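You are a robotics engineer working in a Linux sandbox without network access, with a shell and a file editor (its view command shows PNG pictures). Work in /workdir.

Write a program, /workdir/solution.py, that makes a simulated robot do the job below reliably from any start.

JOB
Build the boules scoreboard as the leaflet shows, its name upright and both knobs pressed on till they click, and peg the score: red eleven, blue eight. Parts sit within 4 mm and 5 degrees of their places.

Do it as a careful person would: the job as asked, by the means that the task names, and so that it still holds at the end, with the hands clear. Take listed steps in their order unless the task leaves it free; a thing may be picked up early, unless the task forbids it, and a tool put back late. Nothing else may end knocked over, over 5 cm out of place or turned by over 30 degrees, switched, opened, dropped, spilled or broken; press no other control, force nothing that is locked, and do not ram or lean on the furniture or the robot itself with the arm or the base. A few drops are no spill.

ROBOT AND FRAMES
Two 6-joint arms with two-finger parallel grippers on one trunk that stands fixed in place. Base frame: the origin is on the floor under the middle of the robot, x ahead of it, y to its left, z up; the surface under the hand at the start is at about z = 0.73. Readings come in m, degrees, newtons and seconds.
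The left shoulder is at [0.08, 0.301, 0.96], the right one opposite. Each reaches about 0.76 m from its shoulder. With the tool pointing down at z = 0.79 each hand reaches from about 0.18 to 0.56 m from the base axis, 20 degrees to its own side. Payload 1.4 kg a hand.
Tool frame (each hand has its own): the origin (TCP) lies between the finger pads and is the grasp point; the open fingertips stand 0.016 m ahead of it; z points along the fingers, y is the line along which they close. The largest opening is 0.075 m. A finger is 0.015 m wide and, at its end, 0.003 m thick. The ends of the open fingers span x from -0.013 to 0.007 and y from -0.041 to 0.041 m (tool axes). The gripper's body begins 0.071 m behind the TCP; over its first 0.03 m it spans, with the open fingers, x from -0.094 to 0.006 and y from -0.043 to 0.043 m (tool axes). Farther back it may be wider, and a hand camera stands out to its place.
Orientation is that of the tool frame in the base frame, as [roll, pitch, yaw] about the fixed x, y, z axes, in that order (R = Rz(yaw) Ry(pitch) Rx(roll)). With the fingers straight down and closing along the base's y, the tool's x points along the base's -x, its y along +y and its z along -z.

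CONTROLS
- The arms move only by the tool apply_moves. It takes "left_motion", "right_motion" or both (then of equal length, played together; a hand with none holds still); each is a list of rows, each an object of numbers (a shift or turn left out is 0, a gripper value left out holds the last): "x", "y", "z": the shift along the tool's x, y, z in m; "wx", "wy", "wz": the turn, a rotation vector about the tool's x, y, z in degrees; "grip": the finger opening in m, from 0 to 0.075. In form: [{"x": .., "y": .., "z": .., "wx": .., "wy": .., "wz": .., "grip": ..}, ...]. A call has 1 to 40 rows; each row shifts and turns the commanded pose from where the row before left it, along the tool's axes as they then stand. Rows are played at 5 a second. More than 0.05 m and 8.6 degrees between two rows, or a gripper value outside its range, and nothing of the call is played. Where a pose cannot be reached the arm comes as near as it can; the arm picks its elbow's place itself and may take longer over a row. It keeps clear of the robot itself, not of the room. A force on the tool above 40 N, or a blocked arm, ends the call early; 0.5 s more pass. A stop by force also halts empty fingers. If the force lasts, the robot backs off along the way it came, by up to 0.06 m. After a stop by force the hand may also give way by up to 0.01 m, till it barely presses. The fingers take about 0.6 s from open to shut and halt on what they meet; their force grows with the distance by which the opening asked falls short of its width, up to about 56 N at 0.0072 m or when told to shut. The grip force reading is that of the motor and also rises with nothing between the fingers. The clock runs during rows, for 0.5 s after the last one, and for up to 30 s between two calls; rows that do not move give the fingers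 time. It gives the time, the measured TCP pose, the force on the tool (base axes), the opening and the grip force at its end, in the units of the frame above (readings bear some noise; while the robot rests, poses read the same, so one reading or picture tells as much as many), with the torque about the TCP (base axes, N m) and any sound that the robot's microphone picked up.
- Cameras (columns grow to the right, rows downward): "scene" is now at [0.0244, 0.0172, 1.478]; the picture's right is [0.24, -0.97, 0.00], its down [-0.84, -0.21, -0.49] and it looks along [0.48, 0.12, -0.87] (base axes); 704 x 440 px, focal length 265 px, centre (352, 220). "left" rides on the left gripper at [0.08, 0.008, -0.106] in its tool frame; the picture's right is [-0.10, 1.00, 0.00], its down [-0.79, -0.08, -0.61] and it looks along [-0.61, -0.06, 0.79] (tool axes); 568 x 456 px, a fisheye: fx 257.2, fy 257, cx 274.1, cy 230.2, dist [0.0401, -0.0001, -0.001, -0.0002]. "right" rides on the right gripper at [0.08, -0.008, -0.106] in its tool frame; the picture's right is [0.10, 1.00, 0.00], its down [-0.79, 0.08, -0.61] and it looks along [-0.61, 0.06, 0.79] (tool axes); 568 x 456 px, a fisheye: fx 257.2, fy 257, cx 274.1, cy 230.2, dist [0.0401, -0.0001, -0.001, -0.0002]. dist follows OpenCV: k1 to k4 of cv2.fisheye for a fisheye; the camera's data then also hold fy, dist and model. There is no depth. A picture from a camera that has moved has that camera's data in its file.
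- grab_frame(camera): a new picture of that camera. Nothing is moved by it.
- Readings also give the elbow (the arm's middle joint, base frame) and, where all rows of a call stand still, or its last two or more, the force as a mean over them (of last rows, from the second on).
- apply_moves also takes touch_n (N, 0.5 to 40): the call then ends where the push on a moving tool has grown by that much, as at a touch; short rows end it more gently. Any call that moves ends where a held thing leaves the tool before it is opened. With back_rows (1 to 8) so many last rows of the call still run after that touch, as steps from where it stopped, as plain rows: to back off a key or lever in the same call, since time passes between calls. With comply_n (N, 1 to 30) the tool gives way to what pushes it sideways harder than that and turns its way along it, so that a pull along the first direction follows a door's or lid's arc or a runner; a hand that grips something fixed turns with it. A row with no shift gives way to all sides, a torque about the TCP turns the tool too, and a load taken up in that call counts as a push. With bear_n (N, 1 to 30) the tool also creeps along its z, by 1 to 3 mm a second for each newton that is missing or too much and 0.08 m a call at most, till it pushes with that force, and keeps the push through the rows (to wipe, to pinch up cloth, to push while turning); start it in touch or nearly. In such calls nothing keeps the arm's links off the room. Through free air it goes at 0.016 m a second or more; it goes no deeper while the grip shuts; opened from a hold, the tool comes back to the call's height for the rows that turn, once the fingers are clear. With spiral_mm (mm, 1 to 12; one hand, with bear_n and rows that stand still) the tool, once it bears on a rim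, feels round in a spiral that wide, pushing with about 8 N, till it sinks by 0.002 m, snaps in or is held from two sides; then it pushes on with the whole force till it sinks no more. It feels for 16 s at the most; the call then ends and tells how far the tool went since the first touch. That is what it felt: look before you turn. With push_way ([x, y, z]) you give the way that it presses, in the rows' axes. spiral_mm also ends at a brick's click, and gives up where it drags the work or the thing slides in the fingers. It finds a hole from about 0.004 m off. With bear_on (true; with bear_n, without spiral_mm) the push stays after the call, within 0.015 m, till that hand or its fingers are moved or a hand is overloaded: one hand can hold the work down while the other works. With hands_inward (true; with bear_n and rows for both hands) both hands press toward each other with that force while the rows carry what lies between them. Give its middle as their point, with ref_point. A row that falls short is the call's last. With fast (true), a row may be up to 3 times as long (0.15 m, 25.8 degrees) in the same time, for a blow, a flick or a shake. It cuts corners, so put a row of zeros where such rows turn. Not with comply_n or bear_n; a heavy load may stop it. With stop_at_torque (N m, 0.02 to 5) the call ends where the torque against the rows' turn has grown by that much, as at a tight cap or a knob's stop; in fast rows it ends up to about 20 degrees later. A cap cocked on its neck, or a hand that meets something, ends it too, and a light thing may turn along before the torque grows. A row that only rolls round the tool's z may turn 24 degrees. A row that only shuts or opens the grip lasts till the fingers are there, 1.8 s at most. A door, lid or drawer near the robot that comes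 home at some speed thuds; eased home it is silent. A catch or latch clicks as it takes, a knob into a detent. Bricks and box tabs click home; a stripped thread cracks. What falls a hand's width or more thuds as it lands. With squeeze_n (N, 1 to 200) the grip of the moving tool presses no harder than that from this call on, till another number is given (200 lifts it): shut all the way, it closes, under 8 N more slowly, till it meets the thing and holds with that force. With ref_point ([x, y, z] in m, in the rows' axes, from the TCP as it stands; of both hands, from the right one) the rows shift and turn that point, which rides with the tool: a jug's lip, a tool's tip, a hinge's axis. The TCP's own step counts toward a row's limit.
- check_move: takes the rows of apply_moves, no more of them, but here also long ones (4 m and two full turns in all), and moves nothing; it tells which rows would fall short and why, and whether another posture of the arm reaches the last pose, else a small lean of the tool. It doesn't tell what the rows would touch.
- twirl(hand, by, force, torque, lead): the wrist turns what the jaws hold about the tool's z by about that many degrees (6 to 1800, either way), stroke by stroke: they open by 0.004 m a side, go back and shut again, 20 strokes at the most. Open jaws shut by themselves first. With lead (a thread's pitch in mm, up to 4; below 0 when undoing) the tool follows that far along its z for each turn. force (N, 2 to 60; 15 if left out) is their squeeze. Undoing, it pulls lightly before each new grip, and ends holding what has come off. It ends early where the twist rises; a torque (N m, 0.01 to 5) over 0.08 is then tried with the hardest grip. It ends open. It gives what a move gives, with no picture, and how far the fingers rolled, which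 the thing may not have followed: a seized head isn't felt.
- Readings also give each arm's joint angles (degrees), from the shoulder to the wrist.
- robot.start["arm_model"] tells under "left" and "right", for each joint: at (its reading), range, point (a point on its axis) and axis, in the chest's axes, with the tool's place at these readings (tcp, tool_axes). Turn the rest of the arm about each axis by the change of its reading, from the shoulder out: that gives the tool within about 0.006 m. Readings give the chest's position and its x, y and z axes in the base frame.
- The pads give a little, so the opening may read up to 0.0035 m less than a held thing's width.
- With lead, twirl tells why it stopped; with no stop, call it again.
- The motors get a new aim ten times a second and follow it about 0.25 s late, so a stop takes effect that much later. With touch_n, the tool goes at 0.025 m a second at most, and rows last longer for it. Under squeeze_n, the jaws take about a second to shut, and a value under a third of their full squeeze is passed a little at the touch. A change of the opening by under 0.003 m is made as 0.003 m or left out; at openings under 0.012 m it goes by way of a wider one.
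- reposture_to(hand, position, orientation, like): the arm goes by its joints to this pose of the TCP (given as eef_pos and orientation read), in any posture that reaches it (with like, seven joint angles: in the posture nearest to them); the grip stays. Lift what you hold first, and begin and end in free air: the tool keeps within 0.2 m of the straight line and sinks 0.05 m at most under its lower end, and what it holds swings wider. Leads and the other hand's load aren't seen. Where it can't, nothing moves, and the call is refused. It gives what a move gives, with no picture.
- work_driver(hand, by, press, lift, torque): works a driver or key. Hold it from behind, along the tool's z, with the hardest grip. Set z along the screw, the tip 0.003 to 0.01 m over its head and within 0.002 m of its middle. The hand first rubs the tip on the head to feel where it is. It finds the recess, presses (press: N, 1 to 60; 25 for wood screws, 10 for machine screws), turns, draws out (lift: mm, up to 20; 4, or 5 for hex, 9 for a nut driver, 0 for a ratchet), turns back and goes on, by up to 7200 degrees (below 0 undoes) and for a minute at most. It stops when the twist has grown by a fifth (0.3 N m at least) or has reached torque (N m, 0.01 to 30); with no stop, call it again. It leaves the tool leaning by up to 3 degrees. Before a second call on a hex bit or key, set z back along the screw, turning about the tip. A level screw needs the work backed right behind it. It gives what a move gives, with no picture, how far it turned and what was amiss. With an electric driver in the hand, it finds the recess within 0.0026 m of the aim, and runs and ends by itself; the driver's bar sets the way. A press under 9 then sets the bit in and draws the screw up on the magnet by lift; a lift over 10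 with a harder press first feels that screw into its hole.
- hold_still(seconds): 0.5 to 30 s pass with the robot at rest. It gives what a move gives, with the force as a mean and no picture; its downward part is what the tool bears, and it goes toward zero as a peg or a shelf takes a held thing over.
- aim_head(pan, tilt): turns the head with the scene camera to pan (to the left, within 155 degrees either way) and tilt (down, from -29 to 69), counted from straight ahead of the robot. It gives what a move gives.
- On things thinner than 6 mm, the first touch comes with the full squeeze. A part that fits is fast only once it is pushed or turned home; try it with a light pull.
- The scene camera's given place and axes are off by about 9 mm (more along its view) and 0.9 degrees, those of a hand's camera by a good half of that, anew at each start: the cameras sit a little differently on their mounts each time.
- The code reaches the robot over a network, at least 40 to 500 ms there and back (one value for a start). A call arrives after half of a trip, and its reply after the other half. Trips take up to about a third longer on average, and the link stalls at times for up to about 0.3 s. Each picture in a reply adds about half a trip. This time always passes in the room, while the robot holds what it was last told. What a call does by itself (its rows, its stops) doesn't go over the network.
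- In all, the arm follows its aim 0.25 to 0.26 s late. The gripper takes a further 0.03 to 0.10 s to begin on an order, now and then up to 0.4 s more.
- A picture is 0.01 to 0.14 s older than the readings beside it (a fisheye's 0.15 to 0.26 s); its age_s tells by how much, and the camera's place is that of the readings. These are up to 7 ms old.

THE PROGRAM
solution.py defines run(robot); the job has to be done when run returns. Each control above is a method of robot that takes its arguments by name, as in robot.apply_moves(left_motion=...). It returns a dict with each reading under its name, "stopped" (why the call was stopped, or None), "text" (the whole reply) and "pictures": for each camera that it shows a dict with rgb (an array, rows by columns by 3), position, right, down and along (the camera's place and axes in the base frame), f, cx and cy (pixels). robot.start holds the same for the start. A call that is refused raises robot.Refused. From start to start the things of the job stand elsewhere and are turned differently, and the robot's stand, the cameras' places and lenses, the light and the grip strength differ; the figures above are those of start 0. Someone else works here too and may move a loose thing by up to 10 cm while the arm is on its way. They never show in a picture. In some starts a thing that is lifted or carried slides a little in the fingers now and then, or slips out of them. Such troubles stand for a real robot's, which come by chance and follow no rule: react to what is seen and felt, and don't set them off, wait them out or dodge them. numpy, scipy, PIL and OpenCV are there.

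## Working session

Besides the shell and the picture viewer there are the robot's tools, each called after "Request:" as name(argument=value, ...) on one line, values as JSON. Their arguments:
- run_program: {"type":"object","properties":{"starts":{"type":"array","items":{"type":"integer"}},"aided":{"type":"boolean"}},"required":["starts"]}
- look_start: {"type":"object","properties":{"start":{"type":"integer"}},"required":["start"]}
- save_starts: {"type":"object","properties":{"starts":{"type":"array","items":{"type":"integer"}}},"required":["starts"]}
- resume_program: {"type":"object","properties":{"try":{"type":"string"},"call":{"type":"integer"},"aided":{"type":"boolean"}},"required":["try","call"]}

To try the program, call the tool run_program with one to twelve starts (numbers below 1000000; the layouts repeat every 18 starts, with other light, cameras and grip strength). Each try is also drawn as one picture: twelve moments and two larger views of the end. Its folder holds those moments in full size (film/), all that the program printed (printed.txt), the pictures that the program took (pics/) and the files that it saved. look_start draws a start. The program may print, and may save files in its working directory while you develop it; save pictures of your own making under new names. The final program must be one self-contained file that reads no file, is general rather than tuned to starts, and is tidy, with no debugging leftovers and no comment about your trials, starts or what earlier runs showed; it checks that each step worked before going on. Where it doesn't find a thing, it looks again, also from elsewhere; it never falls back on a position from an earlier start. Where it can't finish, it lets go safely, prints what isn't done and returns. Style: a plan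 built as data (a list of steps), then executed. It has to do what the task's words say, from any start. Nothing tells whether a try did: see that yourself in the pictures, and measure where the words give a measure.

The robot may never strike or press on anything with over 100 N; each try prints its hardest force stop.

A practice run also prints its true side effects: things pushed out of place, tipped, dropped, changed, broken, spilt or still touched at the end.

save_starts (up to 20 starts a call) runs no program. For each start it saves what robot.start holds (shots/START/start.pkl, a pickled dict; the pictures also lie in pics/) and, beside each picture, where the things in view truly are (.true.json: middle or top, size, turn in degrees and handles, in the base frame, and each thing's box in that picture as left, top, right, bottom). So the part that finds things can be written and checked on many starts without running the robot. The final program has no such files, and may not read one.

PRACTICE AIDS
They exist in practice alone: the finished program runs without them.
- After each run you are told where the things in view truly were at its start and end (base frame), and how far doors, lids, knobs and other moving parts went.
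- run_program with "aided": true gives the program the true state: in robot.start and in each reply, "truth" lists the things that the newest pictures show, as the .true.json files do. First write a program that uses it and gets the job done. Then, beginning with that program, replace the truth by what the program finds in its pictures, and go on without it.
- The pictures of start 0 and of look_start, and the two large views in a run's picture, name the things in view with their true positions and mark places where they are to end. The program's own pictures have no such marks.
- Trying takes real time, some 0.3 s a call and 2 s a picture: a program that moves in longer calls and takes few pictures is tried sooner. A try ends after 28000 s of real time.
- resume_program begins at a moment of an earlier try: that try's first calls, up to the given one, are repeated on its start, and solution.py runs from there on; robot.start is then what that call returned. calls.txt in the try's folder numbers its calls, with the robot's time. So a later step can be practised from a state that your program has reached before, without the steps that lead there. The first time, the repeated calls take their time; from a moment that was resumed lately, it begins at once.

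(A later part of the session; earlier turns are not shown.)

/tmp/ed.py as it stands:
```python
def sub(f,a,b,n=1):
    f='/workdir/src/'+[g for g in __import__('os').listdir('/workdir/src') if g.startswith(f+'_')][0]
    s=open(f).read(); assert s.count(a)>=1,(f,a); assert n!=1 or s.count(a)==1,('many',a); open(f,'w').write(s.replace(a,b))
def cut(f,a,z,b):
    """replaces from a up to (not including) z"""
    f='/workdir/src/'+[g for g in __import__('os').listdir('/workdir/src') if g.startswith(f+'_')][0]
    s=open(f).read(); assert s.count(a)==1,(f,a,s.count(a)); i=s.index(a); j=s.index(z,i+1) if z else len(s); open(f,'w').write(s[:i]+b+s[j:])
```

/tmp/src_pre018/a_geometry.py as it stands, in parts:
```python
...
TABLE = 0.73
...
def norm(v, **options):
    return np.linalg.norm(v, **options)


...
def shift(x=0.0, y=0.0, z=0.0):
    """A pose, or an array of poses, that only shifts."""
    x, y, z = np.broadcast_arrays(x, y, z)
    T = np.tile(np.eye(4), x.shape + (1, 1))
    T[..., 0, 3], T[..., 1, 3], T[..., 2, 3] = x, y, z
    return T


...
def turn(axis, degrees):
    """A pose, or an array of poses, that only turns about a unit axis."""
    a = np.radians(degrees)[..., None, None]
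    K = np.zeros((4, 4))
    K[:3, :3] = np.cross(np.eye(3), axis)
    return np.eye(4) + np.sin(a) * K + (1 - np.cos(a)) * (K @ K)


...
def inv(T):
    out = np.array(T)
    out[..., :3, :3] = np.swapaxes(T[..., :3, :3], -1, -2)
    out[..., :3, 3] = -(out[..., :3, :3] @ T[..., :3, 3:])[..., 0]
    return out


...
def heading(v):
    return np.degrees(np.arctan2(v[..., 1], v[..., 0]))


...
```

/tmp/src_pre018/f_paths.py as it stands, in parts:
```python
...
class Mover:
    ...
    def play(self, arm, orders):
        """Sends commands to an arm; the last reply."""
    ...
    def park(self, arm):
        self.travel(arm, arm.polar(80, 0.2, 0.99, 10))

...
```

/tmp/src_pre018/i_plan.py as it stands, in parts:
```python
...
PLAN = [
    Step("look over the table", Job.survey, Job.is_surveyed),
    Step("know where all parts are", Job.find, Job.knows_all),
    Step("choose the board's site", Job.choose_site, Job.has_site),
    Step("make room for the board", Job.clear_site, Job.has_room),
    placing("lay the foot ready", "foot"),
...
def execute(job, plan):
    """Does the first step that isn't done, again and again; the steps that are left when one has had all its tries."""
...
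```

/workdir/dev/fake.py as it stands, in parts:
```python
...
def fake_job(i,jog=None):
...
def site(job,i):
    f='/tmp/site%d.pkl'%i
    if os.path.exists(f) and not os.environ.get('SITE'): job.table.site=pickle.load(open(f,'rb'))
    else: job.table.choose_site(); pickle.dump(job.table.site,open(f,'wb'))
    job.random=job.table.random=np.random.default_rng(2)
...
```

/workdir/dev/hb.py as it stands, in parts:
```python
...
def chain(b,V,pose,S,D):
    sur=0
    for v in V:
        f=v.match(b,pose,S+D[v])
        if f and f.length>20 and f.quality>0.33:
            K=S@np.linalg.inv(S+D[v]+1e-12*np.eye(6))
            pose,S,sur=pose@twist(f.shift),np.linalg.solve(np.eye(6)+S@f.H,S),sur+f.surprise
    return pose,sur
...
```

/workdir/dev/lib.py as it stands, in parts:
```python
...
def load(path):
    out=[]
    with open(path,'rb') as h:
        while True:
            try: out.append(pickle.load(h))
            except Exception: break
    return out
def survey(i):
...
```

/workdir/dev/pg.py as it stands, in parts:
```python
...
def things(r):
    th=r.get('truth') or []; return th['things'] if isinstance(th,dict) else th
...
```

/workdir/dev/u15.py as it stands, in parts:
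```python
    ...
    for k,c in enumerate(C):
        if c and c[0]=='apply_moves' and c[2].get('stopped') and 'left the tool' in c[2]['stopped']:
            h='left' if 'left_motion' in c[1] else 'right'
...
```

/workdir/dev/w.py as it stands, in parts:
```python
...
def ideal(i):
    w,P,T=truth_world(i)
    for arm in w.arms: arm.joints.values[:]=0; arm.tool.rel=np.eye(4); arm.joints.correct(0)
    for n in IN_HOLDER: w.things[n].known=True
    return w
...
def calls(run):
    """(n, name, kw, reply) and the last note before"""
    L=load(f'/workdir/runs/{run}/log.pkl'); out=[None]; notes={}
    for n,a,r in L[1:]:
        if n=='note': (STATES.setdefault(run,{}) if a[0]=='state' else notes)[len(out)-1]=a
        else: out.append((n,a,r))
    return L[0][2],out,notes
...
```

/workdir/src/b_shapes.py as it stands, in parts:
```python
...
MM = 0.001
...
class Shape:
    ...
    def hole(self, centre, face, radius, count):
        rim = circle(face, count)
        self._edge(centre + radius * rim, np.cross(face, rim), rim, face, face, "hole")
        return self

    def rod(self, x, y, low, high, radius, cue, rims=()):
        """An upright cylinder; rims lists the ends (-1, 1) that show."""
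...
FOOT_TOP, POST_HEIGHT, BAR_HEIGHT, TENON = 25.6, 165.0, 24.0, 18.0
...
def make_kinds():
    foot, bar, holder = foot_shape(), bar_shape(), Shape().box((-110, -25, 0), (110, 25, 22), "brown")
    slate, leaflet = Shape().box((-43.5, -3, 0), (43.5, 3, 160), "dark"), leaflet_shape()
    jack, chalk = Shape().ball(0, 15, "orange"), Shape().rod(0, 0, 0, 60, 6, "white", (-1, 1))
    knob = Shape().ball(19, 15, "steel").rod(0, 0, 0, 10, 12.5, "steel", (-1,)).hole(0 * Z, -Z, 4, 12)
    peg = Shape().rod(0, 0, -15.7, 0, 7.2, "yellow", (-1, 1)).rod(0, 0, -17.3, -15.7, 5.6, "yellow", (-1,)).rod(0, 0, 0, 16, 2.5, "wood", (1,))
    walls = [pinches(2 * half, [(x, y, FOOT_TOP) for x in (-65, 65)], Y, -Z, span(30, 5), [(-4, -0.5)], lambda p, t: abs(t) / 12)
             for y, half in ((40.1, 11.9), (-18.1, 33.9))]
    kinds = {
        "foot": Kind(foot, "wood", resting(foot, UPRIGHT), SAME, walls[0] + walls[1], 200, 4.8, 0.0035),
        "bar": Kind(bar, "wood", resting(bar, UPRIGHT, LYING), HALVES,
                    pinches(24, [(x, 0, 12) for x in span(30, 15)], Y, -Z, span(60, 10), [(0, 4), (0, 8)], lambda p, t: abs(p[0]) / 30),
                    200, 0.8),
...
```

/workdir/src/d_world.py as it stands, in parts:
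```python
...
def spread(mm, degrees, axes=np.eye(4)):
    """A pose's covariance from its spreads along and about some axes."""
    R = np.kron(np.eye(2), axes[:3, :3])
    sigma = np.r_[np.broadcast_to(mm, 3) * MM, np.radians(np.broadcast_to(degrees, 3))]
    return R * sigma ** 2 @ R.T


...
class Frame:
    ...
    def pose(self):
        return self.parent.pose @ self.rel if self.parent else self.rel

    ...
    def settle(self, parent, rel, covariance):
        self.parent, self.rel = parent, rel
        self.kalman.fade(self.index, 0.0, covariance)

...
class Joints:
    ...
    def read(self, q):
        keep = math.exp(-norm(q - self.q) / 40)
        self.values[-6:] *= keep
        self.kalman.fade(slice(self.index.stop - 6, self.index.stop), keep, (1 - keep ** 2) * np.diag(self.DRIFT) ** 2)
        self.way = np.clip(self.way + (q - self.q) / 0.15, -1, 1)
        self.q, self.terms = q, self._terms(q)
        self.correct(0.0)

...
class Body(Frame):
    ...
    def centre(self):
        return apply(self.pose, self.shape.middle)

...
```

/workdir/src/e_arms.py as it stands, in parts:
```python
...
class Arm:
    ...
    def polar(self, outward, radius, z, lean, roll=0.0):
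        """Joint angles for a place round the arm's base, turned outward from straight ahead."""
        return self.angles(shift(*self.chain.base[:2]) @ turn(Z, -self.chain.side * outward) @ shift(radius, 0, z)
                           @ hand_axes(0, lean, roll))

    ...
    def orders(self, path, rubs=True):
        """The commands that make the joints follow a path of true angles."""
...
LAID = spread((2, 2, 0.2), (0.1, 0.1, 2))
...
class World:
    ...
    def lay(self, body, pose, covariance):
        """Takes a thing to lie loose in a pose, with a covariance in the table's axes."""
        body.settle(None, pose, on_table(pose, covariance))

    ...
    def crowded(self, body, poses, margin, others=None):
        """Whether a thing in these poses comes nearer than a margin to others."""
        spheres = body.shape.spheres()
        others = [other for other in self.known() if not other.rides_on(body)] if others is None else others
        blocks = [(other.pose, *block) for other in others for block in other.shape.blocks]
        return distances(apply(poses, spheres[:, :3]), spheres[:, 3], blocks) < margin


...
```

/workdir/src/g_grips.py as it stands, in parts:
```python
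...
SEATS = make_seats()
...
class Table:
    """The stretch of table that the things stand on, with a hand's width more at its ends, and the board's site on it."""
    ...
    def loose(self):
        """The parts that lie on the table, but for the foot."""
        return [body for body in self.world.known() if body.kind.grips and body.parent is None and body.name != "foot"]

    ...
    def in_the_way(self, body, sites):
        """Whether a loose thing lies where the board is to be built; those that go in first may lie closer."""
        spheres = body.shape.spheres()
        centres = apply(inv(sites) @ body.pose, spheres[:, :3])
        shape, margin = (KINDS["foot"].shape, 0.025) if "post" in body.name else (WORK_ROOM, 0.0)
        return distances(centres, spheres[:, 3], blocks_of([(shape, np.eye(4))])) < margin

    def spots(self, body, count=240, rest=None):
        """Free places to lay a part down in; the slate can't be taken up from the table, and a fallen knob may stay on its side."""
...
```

View /workdir/pics/a.png

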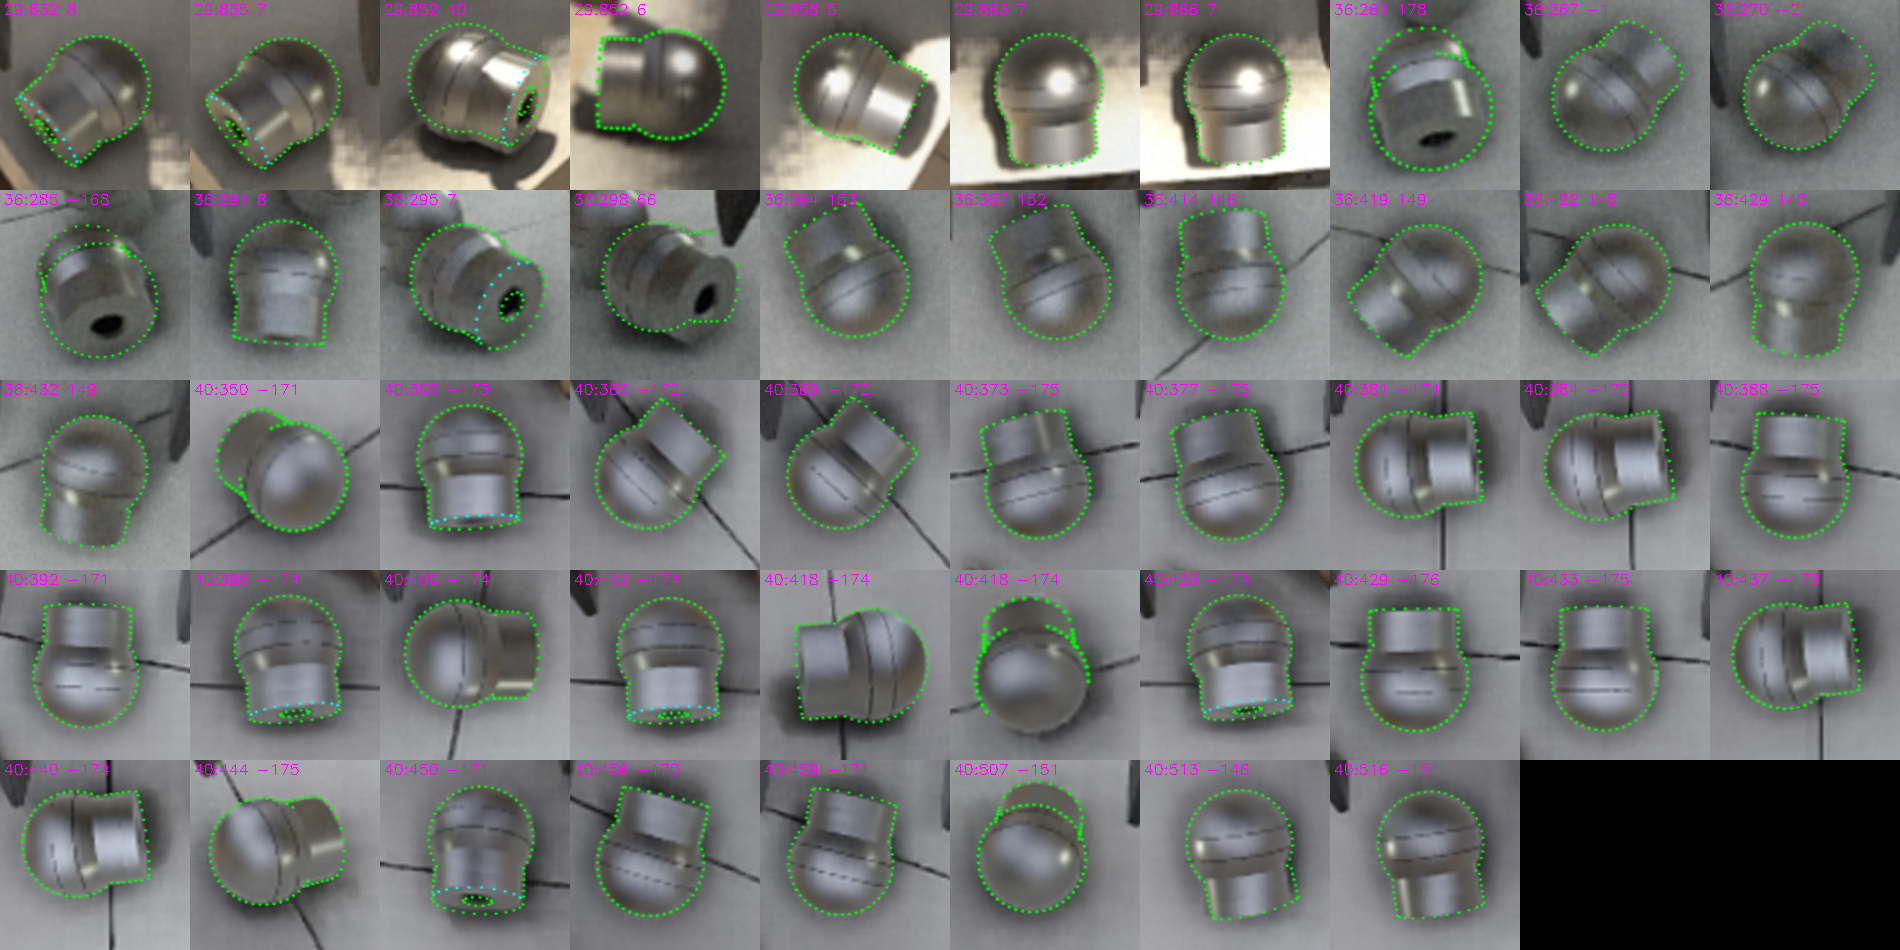

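```bash
cd /workdir; python - <<'E'
exec(open('/tmp/ed.py').read())
sub('b','.rod(0, 0, 0, 10, 12.5, "steel", (-1,)).hole(0 * Z, -Z, 4, 12)','.rod(0, 0, 0, 10, 12.5, "steel", (-1,))')
E
cd dev; (SITE=1 python -u fake.py > /tmp/fake.out 2>&1 &) ; sleep 570; cat /tmp/fake.out | cut -c1-260
```

```text
multiprocessing.pool.RemoteTraceback: 
"""
Traceback (most recent call last):
  File "/workdir/dev/fake.py", line 51, in go
    job=fake_job(i); w=job.world; t0=time.time(); out=''
  File "/workdir/dev/fake.py", line 24, in fake_job
    w=ideal(i); r=FakeRobot(w.robot.start); w.robot=r; Arm.FRICTION=np.full(6,1e-6); Arm.strain=lambda *a:np.zeros(6)
  File "/workdir/dev/w.py", line 49, in ideal
    w,P,T=truth_world(i)
          ~~~~~~~~~~~^^^
  File "/workdir/dev/w.py", line 26, in truth_world
    start,P,T=survey(i); w=World(Stub(start)); free=dict(w.things)
              ~~~~~~^^^
  File "/workdir/dev/lib.py", line 13, in survey
    L=load(f'/workdir/survey/{i}/log.pkl'); out=[]; last=L[0][2]; truth={}
  File "/workdir/dev/lib.py", line 7, in load
    with open(path,'rb') as h:
         ~~~~^^^^^^^^^^^
FileNotFoundError: [Errno 2] No such file or directory: '/workdir/survey/0/log.pkl'
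"""

The above exception was the direct cause of the following exception:

Traceback (most recent call last):
  File "/workdir/dev/fake.py", line 64, in <module>
    for o in Pool(2).imap(go,[int(a) for a in sys.argv[1:]] or range(18)): print(o,flush=True)
             ~~~~~~~~~~~~^^^^^^^^^^^^^^^^^^^^^^^^^^^^^^^^^^^^^^^^^^^^^^^^
FileNotFoundError: [Errno 2] No such file or directory: '/workdir/survey/0/log.pkl'
```

```bash
cd /workdir; ls -la . survey 2>&1 | head -60; cat dev/lib.py; ls /tmp/site*.pkl 2>/dev/null | wc -l; df -h /workdir /tmp; pgrep -af python | head
```

```text
.:
total 160
drwxr-xr-x  9 agent agent   4096 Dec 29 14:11 .
drwxr-xr-x 22 root  root    4096 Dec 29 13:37 ..
drwxr-xr-x  2 agent agent   4096 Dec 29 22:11 dev
drwxr-xr-x  2 agent agent   4096 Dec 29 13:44 pics
drwxr-xr-x 38 agent agent   4096 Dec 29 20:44 runs
drwxr-xr-x 20 agent agent   4096 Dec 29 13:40 shots
-rw-r--r--  1 agent agent 124631 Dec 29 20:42 solution.py
drwxr-xr-x  2 agent agent   4096 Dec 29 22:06 src
drwxr-xr-x  3 agent agent   4096 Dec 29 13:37 start0
drwxr-xr-x  2 agent agent   4096 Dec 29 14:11 survey

survey:
total 8
drwxr-xr-x 2 agent agent 4096 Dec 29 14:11 .
drwxr-xr-x 9 agent agent 4096 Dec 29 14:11 ..
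lrwxrwxrwx 1 agent agent   18 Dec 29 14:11 0 -> ../runs/005_start0
lrwxrwxrwx 1 agent agent   18 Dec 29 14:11 1 -> ../runs/006_start1
lrwxrwxrwx 1 agent agent   19 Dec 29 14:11 10 -> ../runs/007_start10
lrwxrwxrwx 1 agent agent   19 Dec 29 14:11 11 -> ../runs/007_start11
lrwxrwxrwx 1 agent agent   19 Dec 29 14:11 12 -> ../runs/007_start12
lrwxrwxrwx 1 agent agent   19 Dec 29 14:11 13 -> ../runs/007_start13
lrwxrwxrwx 1 agent agent   19 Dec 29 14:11 14 -> ../runs/007_start14
lrwxrwxrwx 1 agent agent   19 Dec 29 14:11 15 -> ../runs/007_start15
lrwxrwxrwx 1 agent agent   19 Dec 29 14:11 16 -> ../runs/007_start16
lrwxrwxrwx 1 agent agent   19 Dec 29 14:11 17 -> ../runs/007_start17
lrwxrwxrwx 1 agent agent   18 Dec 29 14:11 2 -> ../runs/005_start2
lrwxrwxrwx 1 agent agent   18 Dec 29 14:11 3 -> ../runs/006_start3
lrwxrwxrwx 1 agent agent   18 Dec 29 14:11 4 -> ../runs/006_start4
lrwxrwxrwx 1 agent agent   18 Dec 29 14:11 5 -> ../runs/006_start5
lrwxrwxrwx 1 agent agent   18 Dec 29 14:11 6 -> ../runs/006_start6
lrwxrwxrwx 1 agent agent   18 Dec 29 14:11 7 -> ../runs/006_start7
lrwxrwxrwx 1 agent agent   18 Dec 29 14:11 8 -> ../runs/006_start8
lrwxrwxrwx 1 agent agent   18 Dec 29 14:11 9 -> ../runs/006_start9
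import pickle, glob, sys, json, time
import numpy as np, cv2
from PIL import Image, ImageDraw
np.set_printoptions(precision=4,suppress=True,linewidth=200)
def load(path):
    out=[]
    with open(path,'rb') as h:
        while True:
            try: out.append(pickle.load(h))
            except Exception: break
    return out
def survey(i):
    L=load(f'/workdir/survey/{i}/log.pkl'); out=[]; last=L[0][2]; truth={}
    for n,a,r in L:
        if r and 'left_eef_pos' in r: last=r
        if n=='grab_frame': out.append((a['camera'],r['pictures'][a['camera']],last))
        if r and r.get('truth'):
            th=r['truth']['things'] if isinstance(r['truth'],dict) else r['truth']
            for t in th: truth[(t['name'],tuple(t['centre']))]=t
    return L[0][2],out,list(truth.values())
def hstack(ims,out='a.png',cols=None,labels=None):
    cols=cols or len(ims)
    ims=[Image.fromarray(np.ascontiguousarray(i)) if isinstance(i,np.ndarray) else i for i in ims]
    w=max(i.width for i in ims);h=max(i.height for i in ims)
    W=Image.new('RGB',(w*cols,h*((len(ims)+cols-1)//cols)))
    for k,i in enumerate(ims):
        W.paste(i,(w*(k%cols),h*(k//cols)))
        if labels: ImageDraw.Draw(W).text((w*(k%cols)+2,h*(k//cols)+2),str(labels[k]),fill=(255,0,255))
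    W.save('/workdir/pics/'+out)
18
Filesystem      Size  Used Avail Use% Mounted on
/dev/vda        252G  6.3G   75G   8% /
/dev/vda        252G  6.3G   75G   8% /
```

```bash
cd /workdir; diff -r /tmp/src_pre018 src | grep -c '^[<>]'; diff -rq /tmp/src_pre018 src; grep -n "hole(0" src/*; ls runs | sed 's/_start.*//' | sort | uniq -c | tr '\n' ' '
```

```text
76
Files /tmp/src_pre018/b_shapes.py and src/b_shapes.py differ
Files /tmp/src_pre018/d_world.py and src/d_world.py differ
Files /tmp/src_pre018/e_arms.py and src/e_arms.py differ
Files /tmp/src_pre018/g_grips.py and src/g_grips.py differ
Files /tmp/src_pre018/h_job.py and src/h_job.py differ
      2 014      12 015      10 016      12 017 
```

```bash
cd /workdir/dev; cat > mklay.py <<'E'
from lib import *
import os
L={}
for d in sorted(glob.glob('/workdir/runs/01[5-7]_start*')):
    i=int(d.split('start')[1])%18
    if i in L and len(L[i][1])==13: continue
    log=load(d+'/log.pkl'); truth={}
    for n,a,r in log:
        if n=='apply_moves' and any('grip' in row for v in a.values() if isinstance(v,list) for row in v): break
        if r and r.get('truth'):
            th=r['truth']['things'] if isinstance(r['truth'],dict) else r['truth']
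            for t in th:
                if not any(u['name']==t['name'] and np.linalg.norm(np.subtract(u['centre'],t['centre']))<0.012 for u in truth.values()): truth[len(truth)]=t
    L[i]=(log[0][2],list(truth.values()))
    print(i,os.path.basename(d),len(truth))
print('missing',sorted(set(range(18))-set(L)))
pickle.dump(L,open('/workdir/dev/layouts.pkl','wb'))
E
python mklay.py; ls /workdir/shots /workdir/shots/2 /workdir/shots/2/pics; ls /workdir/runs | tr '\n' ' '
```

```text
0 015_start18 13
1 015_start19 13
3 015_start21 11
4 015_start22 13
5 015_start23 13
7 015_start25 12
8 015_start26 13
10 015_start28 13
11 015_start29 13
13 015_start31 12
15 015_start33 13
17 015_start35 13
3 016_start21 11
7 016_start25 12
2 017_start38 13
3 017_start39 11
6 017_start42 13
7 017_start43 12
9 017_start45 13
12 017_start48 13
14 017_start50 12
missing [16]
/workdir/shots:
0
1
10
11
12
13
14
15
16
17
2
3
4
5
6
7
8
9

/workdir/shots/2:
pics
start.pkl

/workdir/shots/2/pics:
000_left.json
000_left.png
000_left.true.json
000_right.json
000_right.png
000_right.true.json
000_scene.json
000_scene.png
000_scene.true.json
014_start12 014_start2 015_start18 015_start19 015_start21 015_start22 015_start23 015_start25 015_start26 015_start28 015_start29 015_start31 015_start33 015_start35 016_start18 016_start19 016_start21 016_start22 016_start23 016_start25 016_start26 016_start29 016_start33 016_start35 017_start36 017_start38 017_start39 017_start40 017_start41 017_start42 017_start43 017_start45 017_start47 017_start48 017_start50 017_start51 
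```

```bash
cd /workdir/dev; cat > mklay.py <<'E'
from lib import *
from collections import Counter
L=pickle.load(open('/workdir/dev/layouts.pkl','rb'))
for i in range(18):
    start,T=L.get(i) or (pickle.load(open('/workdir/shots/%d/start.pkl'%i,'rb')),[])
    for f in glob.glob('/workdir/shots/%d/pics/*.true.json'%i):
        th=json.load(open(f)); th=th['things'] if isinstance(th,dict) else th
        for t in th:
            if len(T)<13 and not any(u['name']==t['name'] and np.linalg.norm(np.subtract(u['centre'],t['centre']))<0.02 for u in T): T.append(t)
    L[i]=start,T
    if len(T)!=13: print(i,len(T),Counter(t['name'] for t in L[0][1])-Counter(t['name'] for t in T))
pickle.dump(L,open('/workdir/dev/layouts.pkl','wb'))
E
python mklay.py
```

```text
3 11 Counter({'scoreboard leaflet': 1, 'slate holder': 1})
7 12 Counter({'scoreboard leaflet': 1})
13 12 Counter({'scoreboard leaflet': 1})
14 12 Counter({'scoreboard leaflet': 1})
```

```bash
cd /workdir/dev; python - <<'E'
s=open('lib.py').read()
i=s.index('def survey(i):'); j=s.index('def hstack')
s=s[:i]+'''def survey(i):
    start,T=pickle.load(open('/workdir/dev/layouts.pkl','rb'))[i]
    if not any(t['name']=='slate holder' for t in T):
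        a,b=(np.array([t['centre'] for t in T if t['name']==n][0]) for n in ('slate','jack ball')); d=(b-a)[:2]/np.linalg.norm((b-a)[:2])
        T=T+[dict(name='slate holder',centre=[*(a[:2]+0.055*d),0.741],yaw=np.degrees(np.arctan2(d[1],d[0])),foot_top_z=[0.73,0.752])]
    return start,[],T
'''+s[j:]
open('lib.py','w').write(s)
E
rm -rf /workdir/survey; timeout 200 env SITE=1 python -u fake.py 3 16 | cut -c1-300
```

```text
noway left [[ 27.  67.  44.  67.  95.  68.]
 [ 35.  59.  61.  57.  86. -54.]] [[0.4956 0.0439 0.7848]
 [0.4601 0.0441 0.7848]] gaps [-0.0311  0.0244] free [0.042 0.042]
lay the foot ready: no clear way
noway left [[ 27.  67.  44.  67.  95.  68.]
 [ 36.  54.  70.  51.  89. -14.]] [[0.4956 0.0439 0.7848]
 [0.4265 0.044  0.7848]] gaps [-0.0311  0.0244] free [0.042 0.042]
lay the foot ready: no clear way
3: (0.42 -0.03) -90 37s  n=18 spe:r nba:l fpe:l ffo:l ffo:r rpo:l bpo:l bpo:l ssl:l nba:l fkn:r 31N skn:r 35N cch:r jja:r fpe:l spe:r | robot 1007s pics 125 cpu 132s
16: (0.46 0.05) -120 56s  n=15 ffo:l rpo:l bpo:l bpo:l ssl:r nba:r fkn:l 28N skn:r 35N cch:l jja:r fpe:l spe:r spe:l | robot 826s pics 108 cpu 102s
```

```bash
cd /workdir/dev; python - <<'E'
from w import *
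L=pickle.load(open('/workdir/dev/layouts.pkl','rb'))
for i,run in ((3,'017_start39'),(7,'017_start43'),(13,'015_start31'),(14,'017_start50')):
    st,C,N=calls(run); ks=sorted(k for k in N if N[k][0]=='look'); S=N[ks[5]][2]['things']
    P=S['leaflet'][0]@shift(y=.096); print(i,P[:3,3],heading(P[:3,0]),S['holder'][0][:3,3],heading(S['holder'][0][:3,0]))
    L[i][1].append(dict(name='scoreboard leaflet',centre=list(P[:3,3]),yaw=float(heading(P[:3,0]))))
pickle.dump(L,open('/workdir/dev/layouts.pkl','wb'))
w=ideal(3); print(w.things['holder'].pose[:3,3],heading(w.things['holder'].pose[:3,0]))
E
(SITE=1 python -u fake.py > /tmp/fake.out 2>&1 &) ; sleep 20; cat /tmp/fake.out | cut -c1-260
```

```text
3 [0.8129 0.1512 0.7286] -94.11902419524485 [ 0.6622 -0.2023  0.7298] -61.1319984236206
7 [0.7892 0.2441 0.7282] -100.03450906708247 [ 0.6438 -0.1471  0.7298] -113.04677471032367Traceback (most recent call last):
  File "<stdin>", line 4, in <module>
IndexError: list index out of range
```

```bash
cd /workdir/dev; pkill -u $(id -u) -f "python -u fake.py"; python - <<'E'
from w import *
L=pickle.load(open('/workdir/dev/layouts.pkl','rb'))
for i,run in ((3,'017_start39'),(7,'017_start43'),(13,'015_start31'),(14,'017_start50')):
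    st,C,N=calls(run); ks=sorted(k for k in N if N[k][0]=='look'); S=N[ks[:6][-1]][2]['things']
    P=S['leaflet'][0]@shift(y=.096); print(i,len(ks),S['leaflet'][1],P[:3,3],heading(P[:3,0]),S['holder'][0][:3,3],heading(S['holder'][0][:3,0]))
    L[i][1].append(dict(name='scoreboard leaflet',centre=list(P[:3,3]),yaw=float(heading(P[:3,0]))))
pickle.dump(L,open('/workdir/dev/layouts.pkl','wb'))
w=ideal(3); print(w.things['holder'].pose[:3,3],heading(w.things['holder'].pose[:3,0]))
E
tail -5 /workdir/runs/015_start31/trace.txt | cut -c1-200
```

```text
3 93 True [0.8129 0.1512 0.7286] -94.11902419524485 [ 0.6622 -0.2023  0.7298] -61.1319984236206
7 95 True [0.7892 0.2441 0.7282] -100.03450906708247 [ 0.6438 -0.1471  0.7298] -113.04677471032367
13 3 True [0.8142 0.3283 0.7294] -90.40476541695571 [ 0.5287 -0.1431  0.7299] -74.12341534645658
14 114 True [0.8213 0.2776 0.7282] -90.1370932088042 [ 0.4997 -0.0471  0.73  ] -86.76381114410503
[ 0.6709 -0.189   0.73  ] -60.70863782901577
   6   18   31   search second knob True [384.89  54.36]
   6   18   32   search first peg True [370.8  -48.77]
   6   18   33   search second peg True [424.84 -18.03]
  11   33   54   look left,right foot 80/83 rpos 84/63 bpos 82/65 hold 90 nbar 91 slat 74 leaf 82/81 jack 80 chal 56 fkno 84 skno 108 fpeg 76 speg 68
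  16   43   69   look left,right foot 69/82 rpos 82/62 bpos 80/64 hold 85/88 nbar 86/91 slat 86/87 leaf 79/62 jack 64/73 chal 52/42 fkno 94/100 skno 89/104 fpeg 63/75 speg 57/69
```

```bash
cd /workdir/dev; SITE=1 python -u fake.py > /tmp/fake.out 2>&1; cut -c1-230 /tmp/fake.out
```

```text
Still running in the background as job /tmp/bash_jobs.1000/75ed90776ae5 (pid 13493).
```

```bash
cut -c1-230 /tmp/fake.out
```

```text
0: (0.42 0.25) -70 115s  n=15 ffo:l rpo:l bpo:l ssl:l nba:l fkn:l 35N skn:l 35N cch:r jja:l fpe:l fpe:l spe:r spe:r | robot 910s pics 108 cpu 215s
1: (0.50 0.27) -130 119s  n=17 bpo:l ffo:l rpo:l rpo:l bpo:l ssl:l nba:l fkn:l 29N skn:r skn:l 35N cch:l jja:l fpe:r fpe:l spe:l | robot 1008s pics 118 cpu 2222:2: (0.41 0.15) -94 141s  n=15 nba:l rpo:l rpo:l bpo:l ssl:r nba:l fkn
3: (0.50 -0.10) -90 89s  n=16 skn:r fpe:l ffo:l ffo:r rpo:l bpo:l ssl:l nba:r fkn:r 27N skn:r 35N cch:r jja:r fpe:l spe:r | robot 958s pics 113 cpu 1734:4: (0.42 0.12) -130 135s  n=17 nba:r ffo:l rpo:l bpo:l ssl:r nba:r fkn:r fkn:
5: (0.38 0.42) 0 98s  n=15 nba:l ffo:l rpo:l bpo:l ssl:l nba:l fkn:l 35N skn:l skn:l 35N cch:l jja:l fpe:l spe:l | robot 751s pics 108 cpu 1626:6: (0.44 0.10) -120 136s  n=17 ffo:l rpo:l bpo:l ssl:r nba:r fkn:r fkn:l 35N skn:l skn
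7: (0.48 -0.03) -110 108s  n=17 fpe:r spe:r ffo:l rpo:l bpo:l bpo:l ssl:r nba:r fkn:r fkn:l 26N skn:r 35N cch:r jja:r fpe:r spe:r | robot 957s pics 118 cpu 218: (0.42 0.02) -110 128s  n=15 fpe:l ffo:l rpo:l bpo:l ssl:r nba:r fkn:l
9: (0.44 -0.00) -100 125s  n=15 ffo:r rpo:l bpo:l ssl:r nba:l fkn:l 35N skn:r 35N cch:r jja:r fpe:r fpe:l spe:r spe:r | robot 859s pics 108 cpu 225s
```

```bash
id -u; ps -eo pid,ppid,pgid,user,etime,args | grep -v "ps -eo" | grep -i "fake.py" | cut -c1-170
```

```text
1000
13937 13932 13932 agent          00:00 grep -i fake.py
```

```bash
kill -- -13444; sleep 330; tr -d '\0' < /tmp/fake.out | grep -a -o -E "[0-9]+: \([0-9.]+ [-0-9.]+\).*" | cut -c1-330; grep -a -c -E "FAIL|noway" /tmp/fake.out; cat /tmp/bash_jobs.1000/75ed90776ae5/rc
```

```text
0: (0.42 0.25) -70 115s  n=15 ffo:l rpo:l bpo:l ssl:l nba:l fkn:l 35N skn:l 35N cch:r jja:l fpe:l fpe:l spe:r spe:r | robot 910s pics 108 cpu 215s
1: (0.50 0.27) -130 119s  n=17 bpo:l ffo:l rpo:l rpo:l bpo:l ssl:l nba:l fkn:l 29N skn:r skn:l 35N cch:l jja:l fpe:r fpe:l spe:l | robot 1008s pics 118 cpu 2222:2: (0.41 0.15) -94 141s  n=15 nba:l rpo:l rpo:l bpo:l ssl:r nba:l fkn:l 35N skn:l 35N cch:r jja:l fpe:r fpe:r spe:r | robot 846s pics 108 cpu 258s
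3: (0.50 -0.10) -90 89s  n=16 skn:r fpe:l ffo:l ffo:r rpo:l bpo:l ssl:l nba:r fkn:r 27N skn:r 35N cch:r jja:r fpe:l spe:r | robot 958s pics 113 cpu 1734:4: (0.42 0.12) -130 135s  n=17 nba:r ffo:l rpo:l bpo:l ssl:r nba:r fkn:r fkn:l 35N skn:r skn:l 35N cch:l jja:l fpe:r spe:l spe:l | robot 961s pics 118 cpu 300s
5: (0.38 0.42) 0 98s  n=15 nba:l ffo:l rpo:l bpo:l ssl:l nba:l fkn:l 35N skn:l skn:l 35N cch:l jja:l fpe:l spe:l | robot 751s pics 108 cpu 1626:6: (0.44 0.10) -120 136s  n=17 ffo:l rpo:l bpo:l ssl:r nba:r fkn:r fkn:l 35N skn:l skn:l 35N cch:l jja:r fpe:l fpe:l spe:r spe:l | robot 947s pics 118 cpu 365s
7: (0.48 -0.03) -110 108s  n=17 fpe:r spe:r ffo:l rpo:l bpo:l bpo:l ssl:r nba:r fkn:r fkn:l 26N skn:r 35N cch:r jja:r fpe:r spe:r | robot 957s pics 118 cpu 218: 8: (0.42 0.02) -110 125s  n=15 fpe:l ffo:l rpo:l bpo:l ssl:r nba:r fkn:l 22N skn:r 35N cch:r jja:r fpe:l spe:r spe:r | robot 879s pics 108 cpu 288s
9: (0.44 -0.00) -100 115s  n=15 ffo:r rpo:l bpo:l ssl:r nba:l fkn:l 35N skn:r 35N cch:r jja:r fpe:r fpe:l spe:r spe:r | robot 859s pics 108 cpu 211s
10: (0.44 0.07) -90 51s  n=15 ffo:l rpo:l bpo:l ssl:l nba:l fkn:l 28N skn:r 28N cch:r jja:r fpe:l fpe:l spe:r spe:r | robot 865s pics 108 cpu 89s
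11: (0.44 0.27) -130 45s  n=17 skn:l bpo:l nba:l ffo:l rpo:l bpo:l ssl:r nba:l fkn:l fkn:l 35N skn:l 35N cch:l jja:l fpe:l spe:r | robot 1007s pics 119 cpu 153s
12: (0.46 0.12) -120 53s  n=15 ffo:l rpo:l bpo:l ssl:r nba:r fkn:l 35N skn:l 35N cch:l jja:l fpe:r fpe:r spe:r spe:l | robot 864s pics 108 cpu 100s
13: (0.48 0.12) -60 48s  n=16 nba:l ffo:l rpo:l rpo:l bpo:l bpo:l ssl:l nba:l fkn:l 30N skn:l 29N cch:r jja:r fpe:l spe:l | robot 837s pics 113 cpu 78s
14: (0.46 0.37) 0 47s  n=17 bpo:l ffo:l rpo:l rpo:l bpo:l bpo:l bpo:l ssl:l nba:l fkn:l 35N skn:l 35N cch:l jja:l fpe:l spe:l | robot 940s pics 118 cpu 83s
0cat: /tmp/bash_jobs.1000/75ed90776ae5/rc: No such file or directory
```

```bash
cd /workdir/dev; cat > fall.py <<'E'
"""fall.py name rest where n : plans for a fallen part (where: free | wall | top)"""
from fake import *
name,rest,where,n=sys.argv[1],int(sys.argv[2]),sys.argv[3],int(sys.argv[4])
def go(k):
    i=(k*7)%18; job=fake_job(i); w=job.world; R=np.random.default_rng(k); t0=time.time()
    for a in w.arms:
        job.play(a,a.orders(np.linspace(a.q,a.polar(-a.chain.side*heading(a.tool.pose[:3,3]-a.chain.base),0.2,0.99,10),20))); job.park(a)
    job.surveyed=True; job.table=Table(w,job.random); site(job,i); S=job.table.site; T=w.things
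    names=list(SEATS); b=T[name]; P0=b.pose; w.lay(T['foot'],S,LAID)
    for m in names[1:names.index(name)]:
        base=T[SEATS[m].bases[0]]; T[m].settle(base,inv(base.pose)@S@SEATS[m].pose,spread(.4,.6)); job.placed.add(m)
    for o in job.table.loose():
        if o is not b and job.table.in_the_way(o,S): w.lay(o,job.table.spots(o)[0].poses[0],LAID)
    b.tumbled=True; w.lay(b,P0,LAID)
    for _ in range(5000):
        Y0=turn(Z,R.uniform(0,360))@b.kind.rests[rest]
        if where=='free': P=shift(*P0[:2,3]+R.normal(size=2)*0.04,TABLE)@Y0
        elif where=='wall': P=S@shift(*R.uniform((-.14,-.08),(.14,.08)),0)@Y0
        else: P=S@shift(*R.uniform((-.1,-.045),(.1,.045)),FOOT_TOP*MM)@Y0
        if not w.crowded(b,P,-0.0005) and P[0,3]>0.19 and (where!='wall' or w.crowded(b,P,0.003,[T['foot']])): break
    w.lay(b,P,LAID); job.recognise=lambda body,views:setattr(body,'known',True) or True
    plan=PLAN[:1+[s.arguments for s in PLAN].index((name,))]
    import io,contextlib; buf=io.StringIO()
    with contextlib.redirect_stdout(buf): left=execute(job,plan)
    L=inv(S)@P
    return '%d L%d at(%.2f %.2f) on foot(%.0f %.0f) hd %.0f %s %s | %s %.0fs'%(k,i,*P[:2,3],*L[:2,3]*1e3,heading(L[:3,2]),'FAIL' if left else 'ok',' '.join(job.log),dict(Counter(l.split(': ')[-1][:18] for l in buf.getvalue().splitlines())),time.time()-t0)
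from multiprocessing import Pool
for o in Pool(2).imap(go,[int(a) for a in sys.argv[5:]] or range(n)): print(o,flush=True)
E
sleep 100; tr -d '\0' < /tmp/fake.out | tail -3 | cut -c1-200;  python fall.py "second knob" 1 free 12
```

```text
15: (0.44 0.12) -150 63s  n=16 nba:l ffo:l rpo:l bpo:l ssl:r nba:l fkn:l 35N skn:l 35N cch:l jja:l fpe:r fpe:l spe:l spe:l | robot 943s pics 113 cpu 108s
16: (0.46 0.05) -120 52s  n=15 ffo:l rpo:l bpo:l bpo:l ssl:r nba:r fkn:l 28N skn:r 35N cch:l jja:r fpe:l spe:r spe:l | robot 826s pics 108 cpu 93s
make room for the board: no grip moves the name bar
0 L0 at(0.34 0.13) on foot(87 -120) hd 29 ok skn:r skn:l 35N | {} 29s
1 L7 at(0.51 -0.17) on foot(124 80) hd 24 ok skn:r skn:r 35N | {} 11s
2 L14 at(0.49 0.25) on foot(27 -129) hd -176 ok skn:l skn:l 35N | {} 19s
3 L3 at(0.42 -0.20) on foot(101 -84) hd -149 ok skn:l skn:r 35N | {} 11s
4 L10 at(0.36 -0.22) on foot(299 -78) hd 160 ok skn:l skn:l 28N | {} 26s
5 L17 at(0.32 -0.03) on foot(74 -76) hd -47 ok skn:r skn:r skn:r 35N | {} 29s
6 L6 at(0.26 0.08) on foot(107 -141) hd 44 ok skn:r skn:l 35N | {} 16s
7 L13 at(0.38 0.05) on foot(13 -126) hd 15 ok skn:r skn:l 29N | {} 15s
8 L2 at(0.38 -0.07) on foot(224 -12) hd -58 ok skn:r skn:l 35N | {} 11s
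9 L9 at(0.32 -0.27) on foot(285 -76) hd 143 ok skn:r skn:r 35N | {} 38s
10 L16 at(0.27 0.06) on foot(83 -173) hd -166 ok skn:l skn:r 35N | {} 10s
11 L5 at(0.72 0.52) on foot(344 93) hd 136 FAIL  | {'no grip takes the ': 8} 21s
```

```bash
cd /workdir/dev; tr -d '\0' < /tmp/fake.out | tail -2 | cut -c1-200; python fall.py "second knob" 1 wall 18; python - <<'E'
from w import *
w=ideal(5)
for n,b in w.things.items(): print(n,b.centre.round(3),round(heading(b.pose[:3,0])))
E
```

```text
make room for the board: no grip moves the name bar
17: (0.42 -0.00) -120 59s  n=15 nba:r ffo:l rpo:l bpo:l ssl:r nba:r fkn:r 26N skn:r 35N cch:l jja:r fpe:r spe:r spe:l | robot 861s pics 109 cpu 137s
0 L0 at(0.34 0.30) on foot(-79 -61) hd -41 FAIL  | {'no grip takes the ': 8} 20s
1 L7 at(0.40 -0.13) on foot(125 -38) hd -86 ok skn:r skn:l skn:r 35N | {} 24s
2 L14 at(0.58 0.42) on foot(117 42) hd -42 FAIL  | {'no grip takes the ': 8} 16s
3 L3 at(0.56 0.01) on foot(-108 63) hd 36 FAIL  | {'no grip takes the ': 8} 21s
4 L10 at(0.50 0.08) on foot(-3 59) hd 70 FAIL  | {'no grip takes the ': 8} 21s
5 L17 at(0.30 -0.07) on foot(125 -67) hd -172 ok skn:l skn:l skn:r 35N | {} 38s
6 L6 at(0.47 0.25) on foot(-145 -51) hd 13 ok skn:l skn:l skn:l 35N | {} 68s
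7 L13 at(0.58 0.06) on foot(109 54) hd 34 FAIL  | {'no grip takes the ': 8} 19s
8 L2 at(0.42 0.01) on foot(134 17) hd 109 FAIL  | {'no grip takes the ': 8} 23s
9 L9 at(0.49 -0.05) on foot(42 63) hd 10 FAIL  | {'no grip takes the ': 8} 22s
10 L16 at(0.34 -0.02) on foot(121 -67) hd -172 ok skn:l skn:l skn:r 35N | {} 21s
11 L5 at(0.27 0.37) on foot(-112 -52) hd 168 FAIL  | {'no grip takes the ': 8} 22s
12 L12 at(0.35 0.03) on foot(144 -50) hd -180 ok skn:l skn:l skn:l 35N | {} 84s
13 L1 at(0.39 0.21) on foot(120 -46) hd -54 ok skn:l skn:l 35N | {} 25s
14 L8 at(0.45 -0.05) on foot(62 60) hd 64 FAIL  | {'no grip takes the ': 8} 22s
15 L15 at(0.49 0.08) on foot(-19 59) hd 57 ok skn:r skn:l 35N | {} 9s
16 L4 at(0.42 0.03) on foot(69 63) hd 146 FAIL  | {'no grip takes the ': 8} 27s
17 L11 at(0.40 0.35) on foot(-32 -74) hd 166 ok skn:l skn:l skn:l 35N | {} 17s
foot [0.416 0.458 0.743] -42
red post [0.119 0.654 0.739] -71
blue post [0.196 0.549 0.739] -54
holder [0.598 0.265 0.741] -45
name bar [0.348 0.295 0.742] -66
slate [0.559 0.304 0.816] -45
leaflet [0.478 0.579 0.774] -46
jack [0.659 0.204 0.767] -45
chalk [0.621 0.242 0.766] -45
first knob [0.456 0.226 0.749] 141
second knob [0.656 0.482 0.749] -155
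first peg [0.408 0.163 0.737] -16
second peg [0.417 0.091 0.737] -10
```

```bash
cd /workdir/dev; for a in "chalk 0" "jack 0"; do set -- $a; echo $a; python fall.py $1 $2 free 6 | cut -c1-150; done; echo peg up; python fall.py "first peg" 1 free 6 | cut -c1-150;  for r in 1 2 3; do echo post $r; python fall.py "red post" $r free 2 | cut -c1-150; done
```

```text
chalk 0
0 L0 at(0.64 -0.03) on foot(336 108) hd 14 FAIL  | {'no grip takes the ': 8} 14s
1 L7 at(0.55 -0.21) on foot(152 134) hd -174 FAIL  | {'no grip takes the ': 8} 16s
2 L14 at(0.59 -0.06) on foot(130 -436) hd 123 FAIL  | {'no grip takes the ': 8} 13s
3 L3 at(0.60 -0.23) on foot(126 100) hd -149 FAIL  | {'no grip takes the ': 8} 13s
4 L10 at(0.54 -0.21) on foot(285 97) hd -151 FAIL  | {'no grip takes the ': 8} 14s
5 L17 at(0.54 -0.22) on foot(132 219) hd 7 FAIL  | {'no grip takes the ': 8} 14s
jack 0
0 L0 at(0.69 -0.14) on foot(455 123) hd 0 FAIL  | {'no grip takes the ': 8} 14s
1 L7 at(0.54 -0.23) on foot(176 127) hd 0 ok jja:r | {} 3s
2 L14 at(0.58 -0.09) on foot(116 -465) hd 0 ok jja:l | {} 2s
3 L3 at(0.61 -0.25) on foot(147 111) hd 0 ok jja:r | {} 2s
4 L10 at(0.54 -0.24) on foot(311 97) hd 0 ok jja:r | {} 2s
5 L17 at(0.41 -0.32) on foot(286 150) hd 0 ok jja:r | {} 2s
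peg up
0 L0 at(0.27 0.14) on foot(56 -176) hd 0 ok fpe:r fpe:l | {} 14s
1 L7 at(0.37 -0.04) on foot(50 -95) hd 0 ok fpe:l fpe:r | {} 11s
2 L14 at(0.38 -0.01) on foot(-75 -384) hd 0 ok fpe:l fpe:l | {} 17s
3 L3 at(0.41 -0.07) on foot(-26 -85) hd 0 ok fpe:l fpe:r | {} 13s
4 L10 at(0.29 -0.04) on foot(112 -146) hd 0 ok fpe:l fpe:r | {} 12s
5 L17 at(0.27 -0.14) on foot(200 -57) hd 0 ok fpe:l fpe:r | {} 16s
post 1
0 L0 at(0.22 0.62) on foot(-416 -67) hd 29 FAIL bpo:l | {'no grip takes the ': 8} 22s
1 L7 at(0.39 0.50) on foot(-467 -265) hd 24 FAIL fpe:l bpo:l bpo:l | {'no grip takes the ': 8} 27s
post 2
0 L0 at(0.22 0.62) on foot(-417 -64) hd 29 FAIL bpo:l | {'no grip takes the ': 8} 21s
1 L7 at(0.39 0.50) on foot(-468 -263) hd 24 FAIL bpo:l bpo:l bpo:l bpo:l bpo:l | {'no grip takes the ': 8} 28s
post 3
0 L0 at(0.22 0.62) on foot(-417 -64) hd 29 FAIL bpo:l | {'no grip takes the ': 8} 21s
1 L7 at(0.39 0.50) on foot(-468 -263) hd 24 FAIL bpo:l bpo:l bpo:l bpo:l bpo:l | {'no grip takes the ': 8} 28s
```

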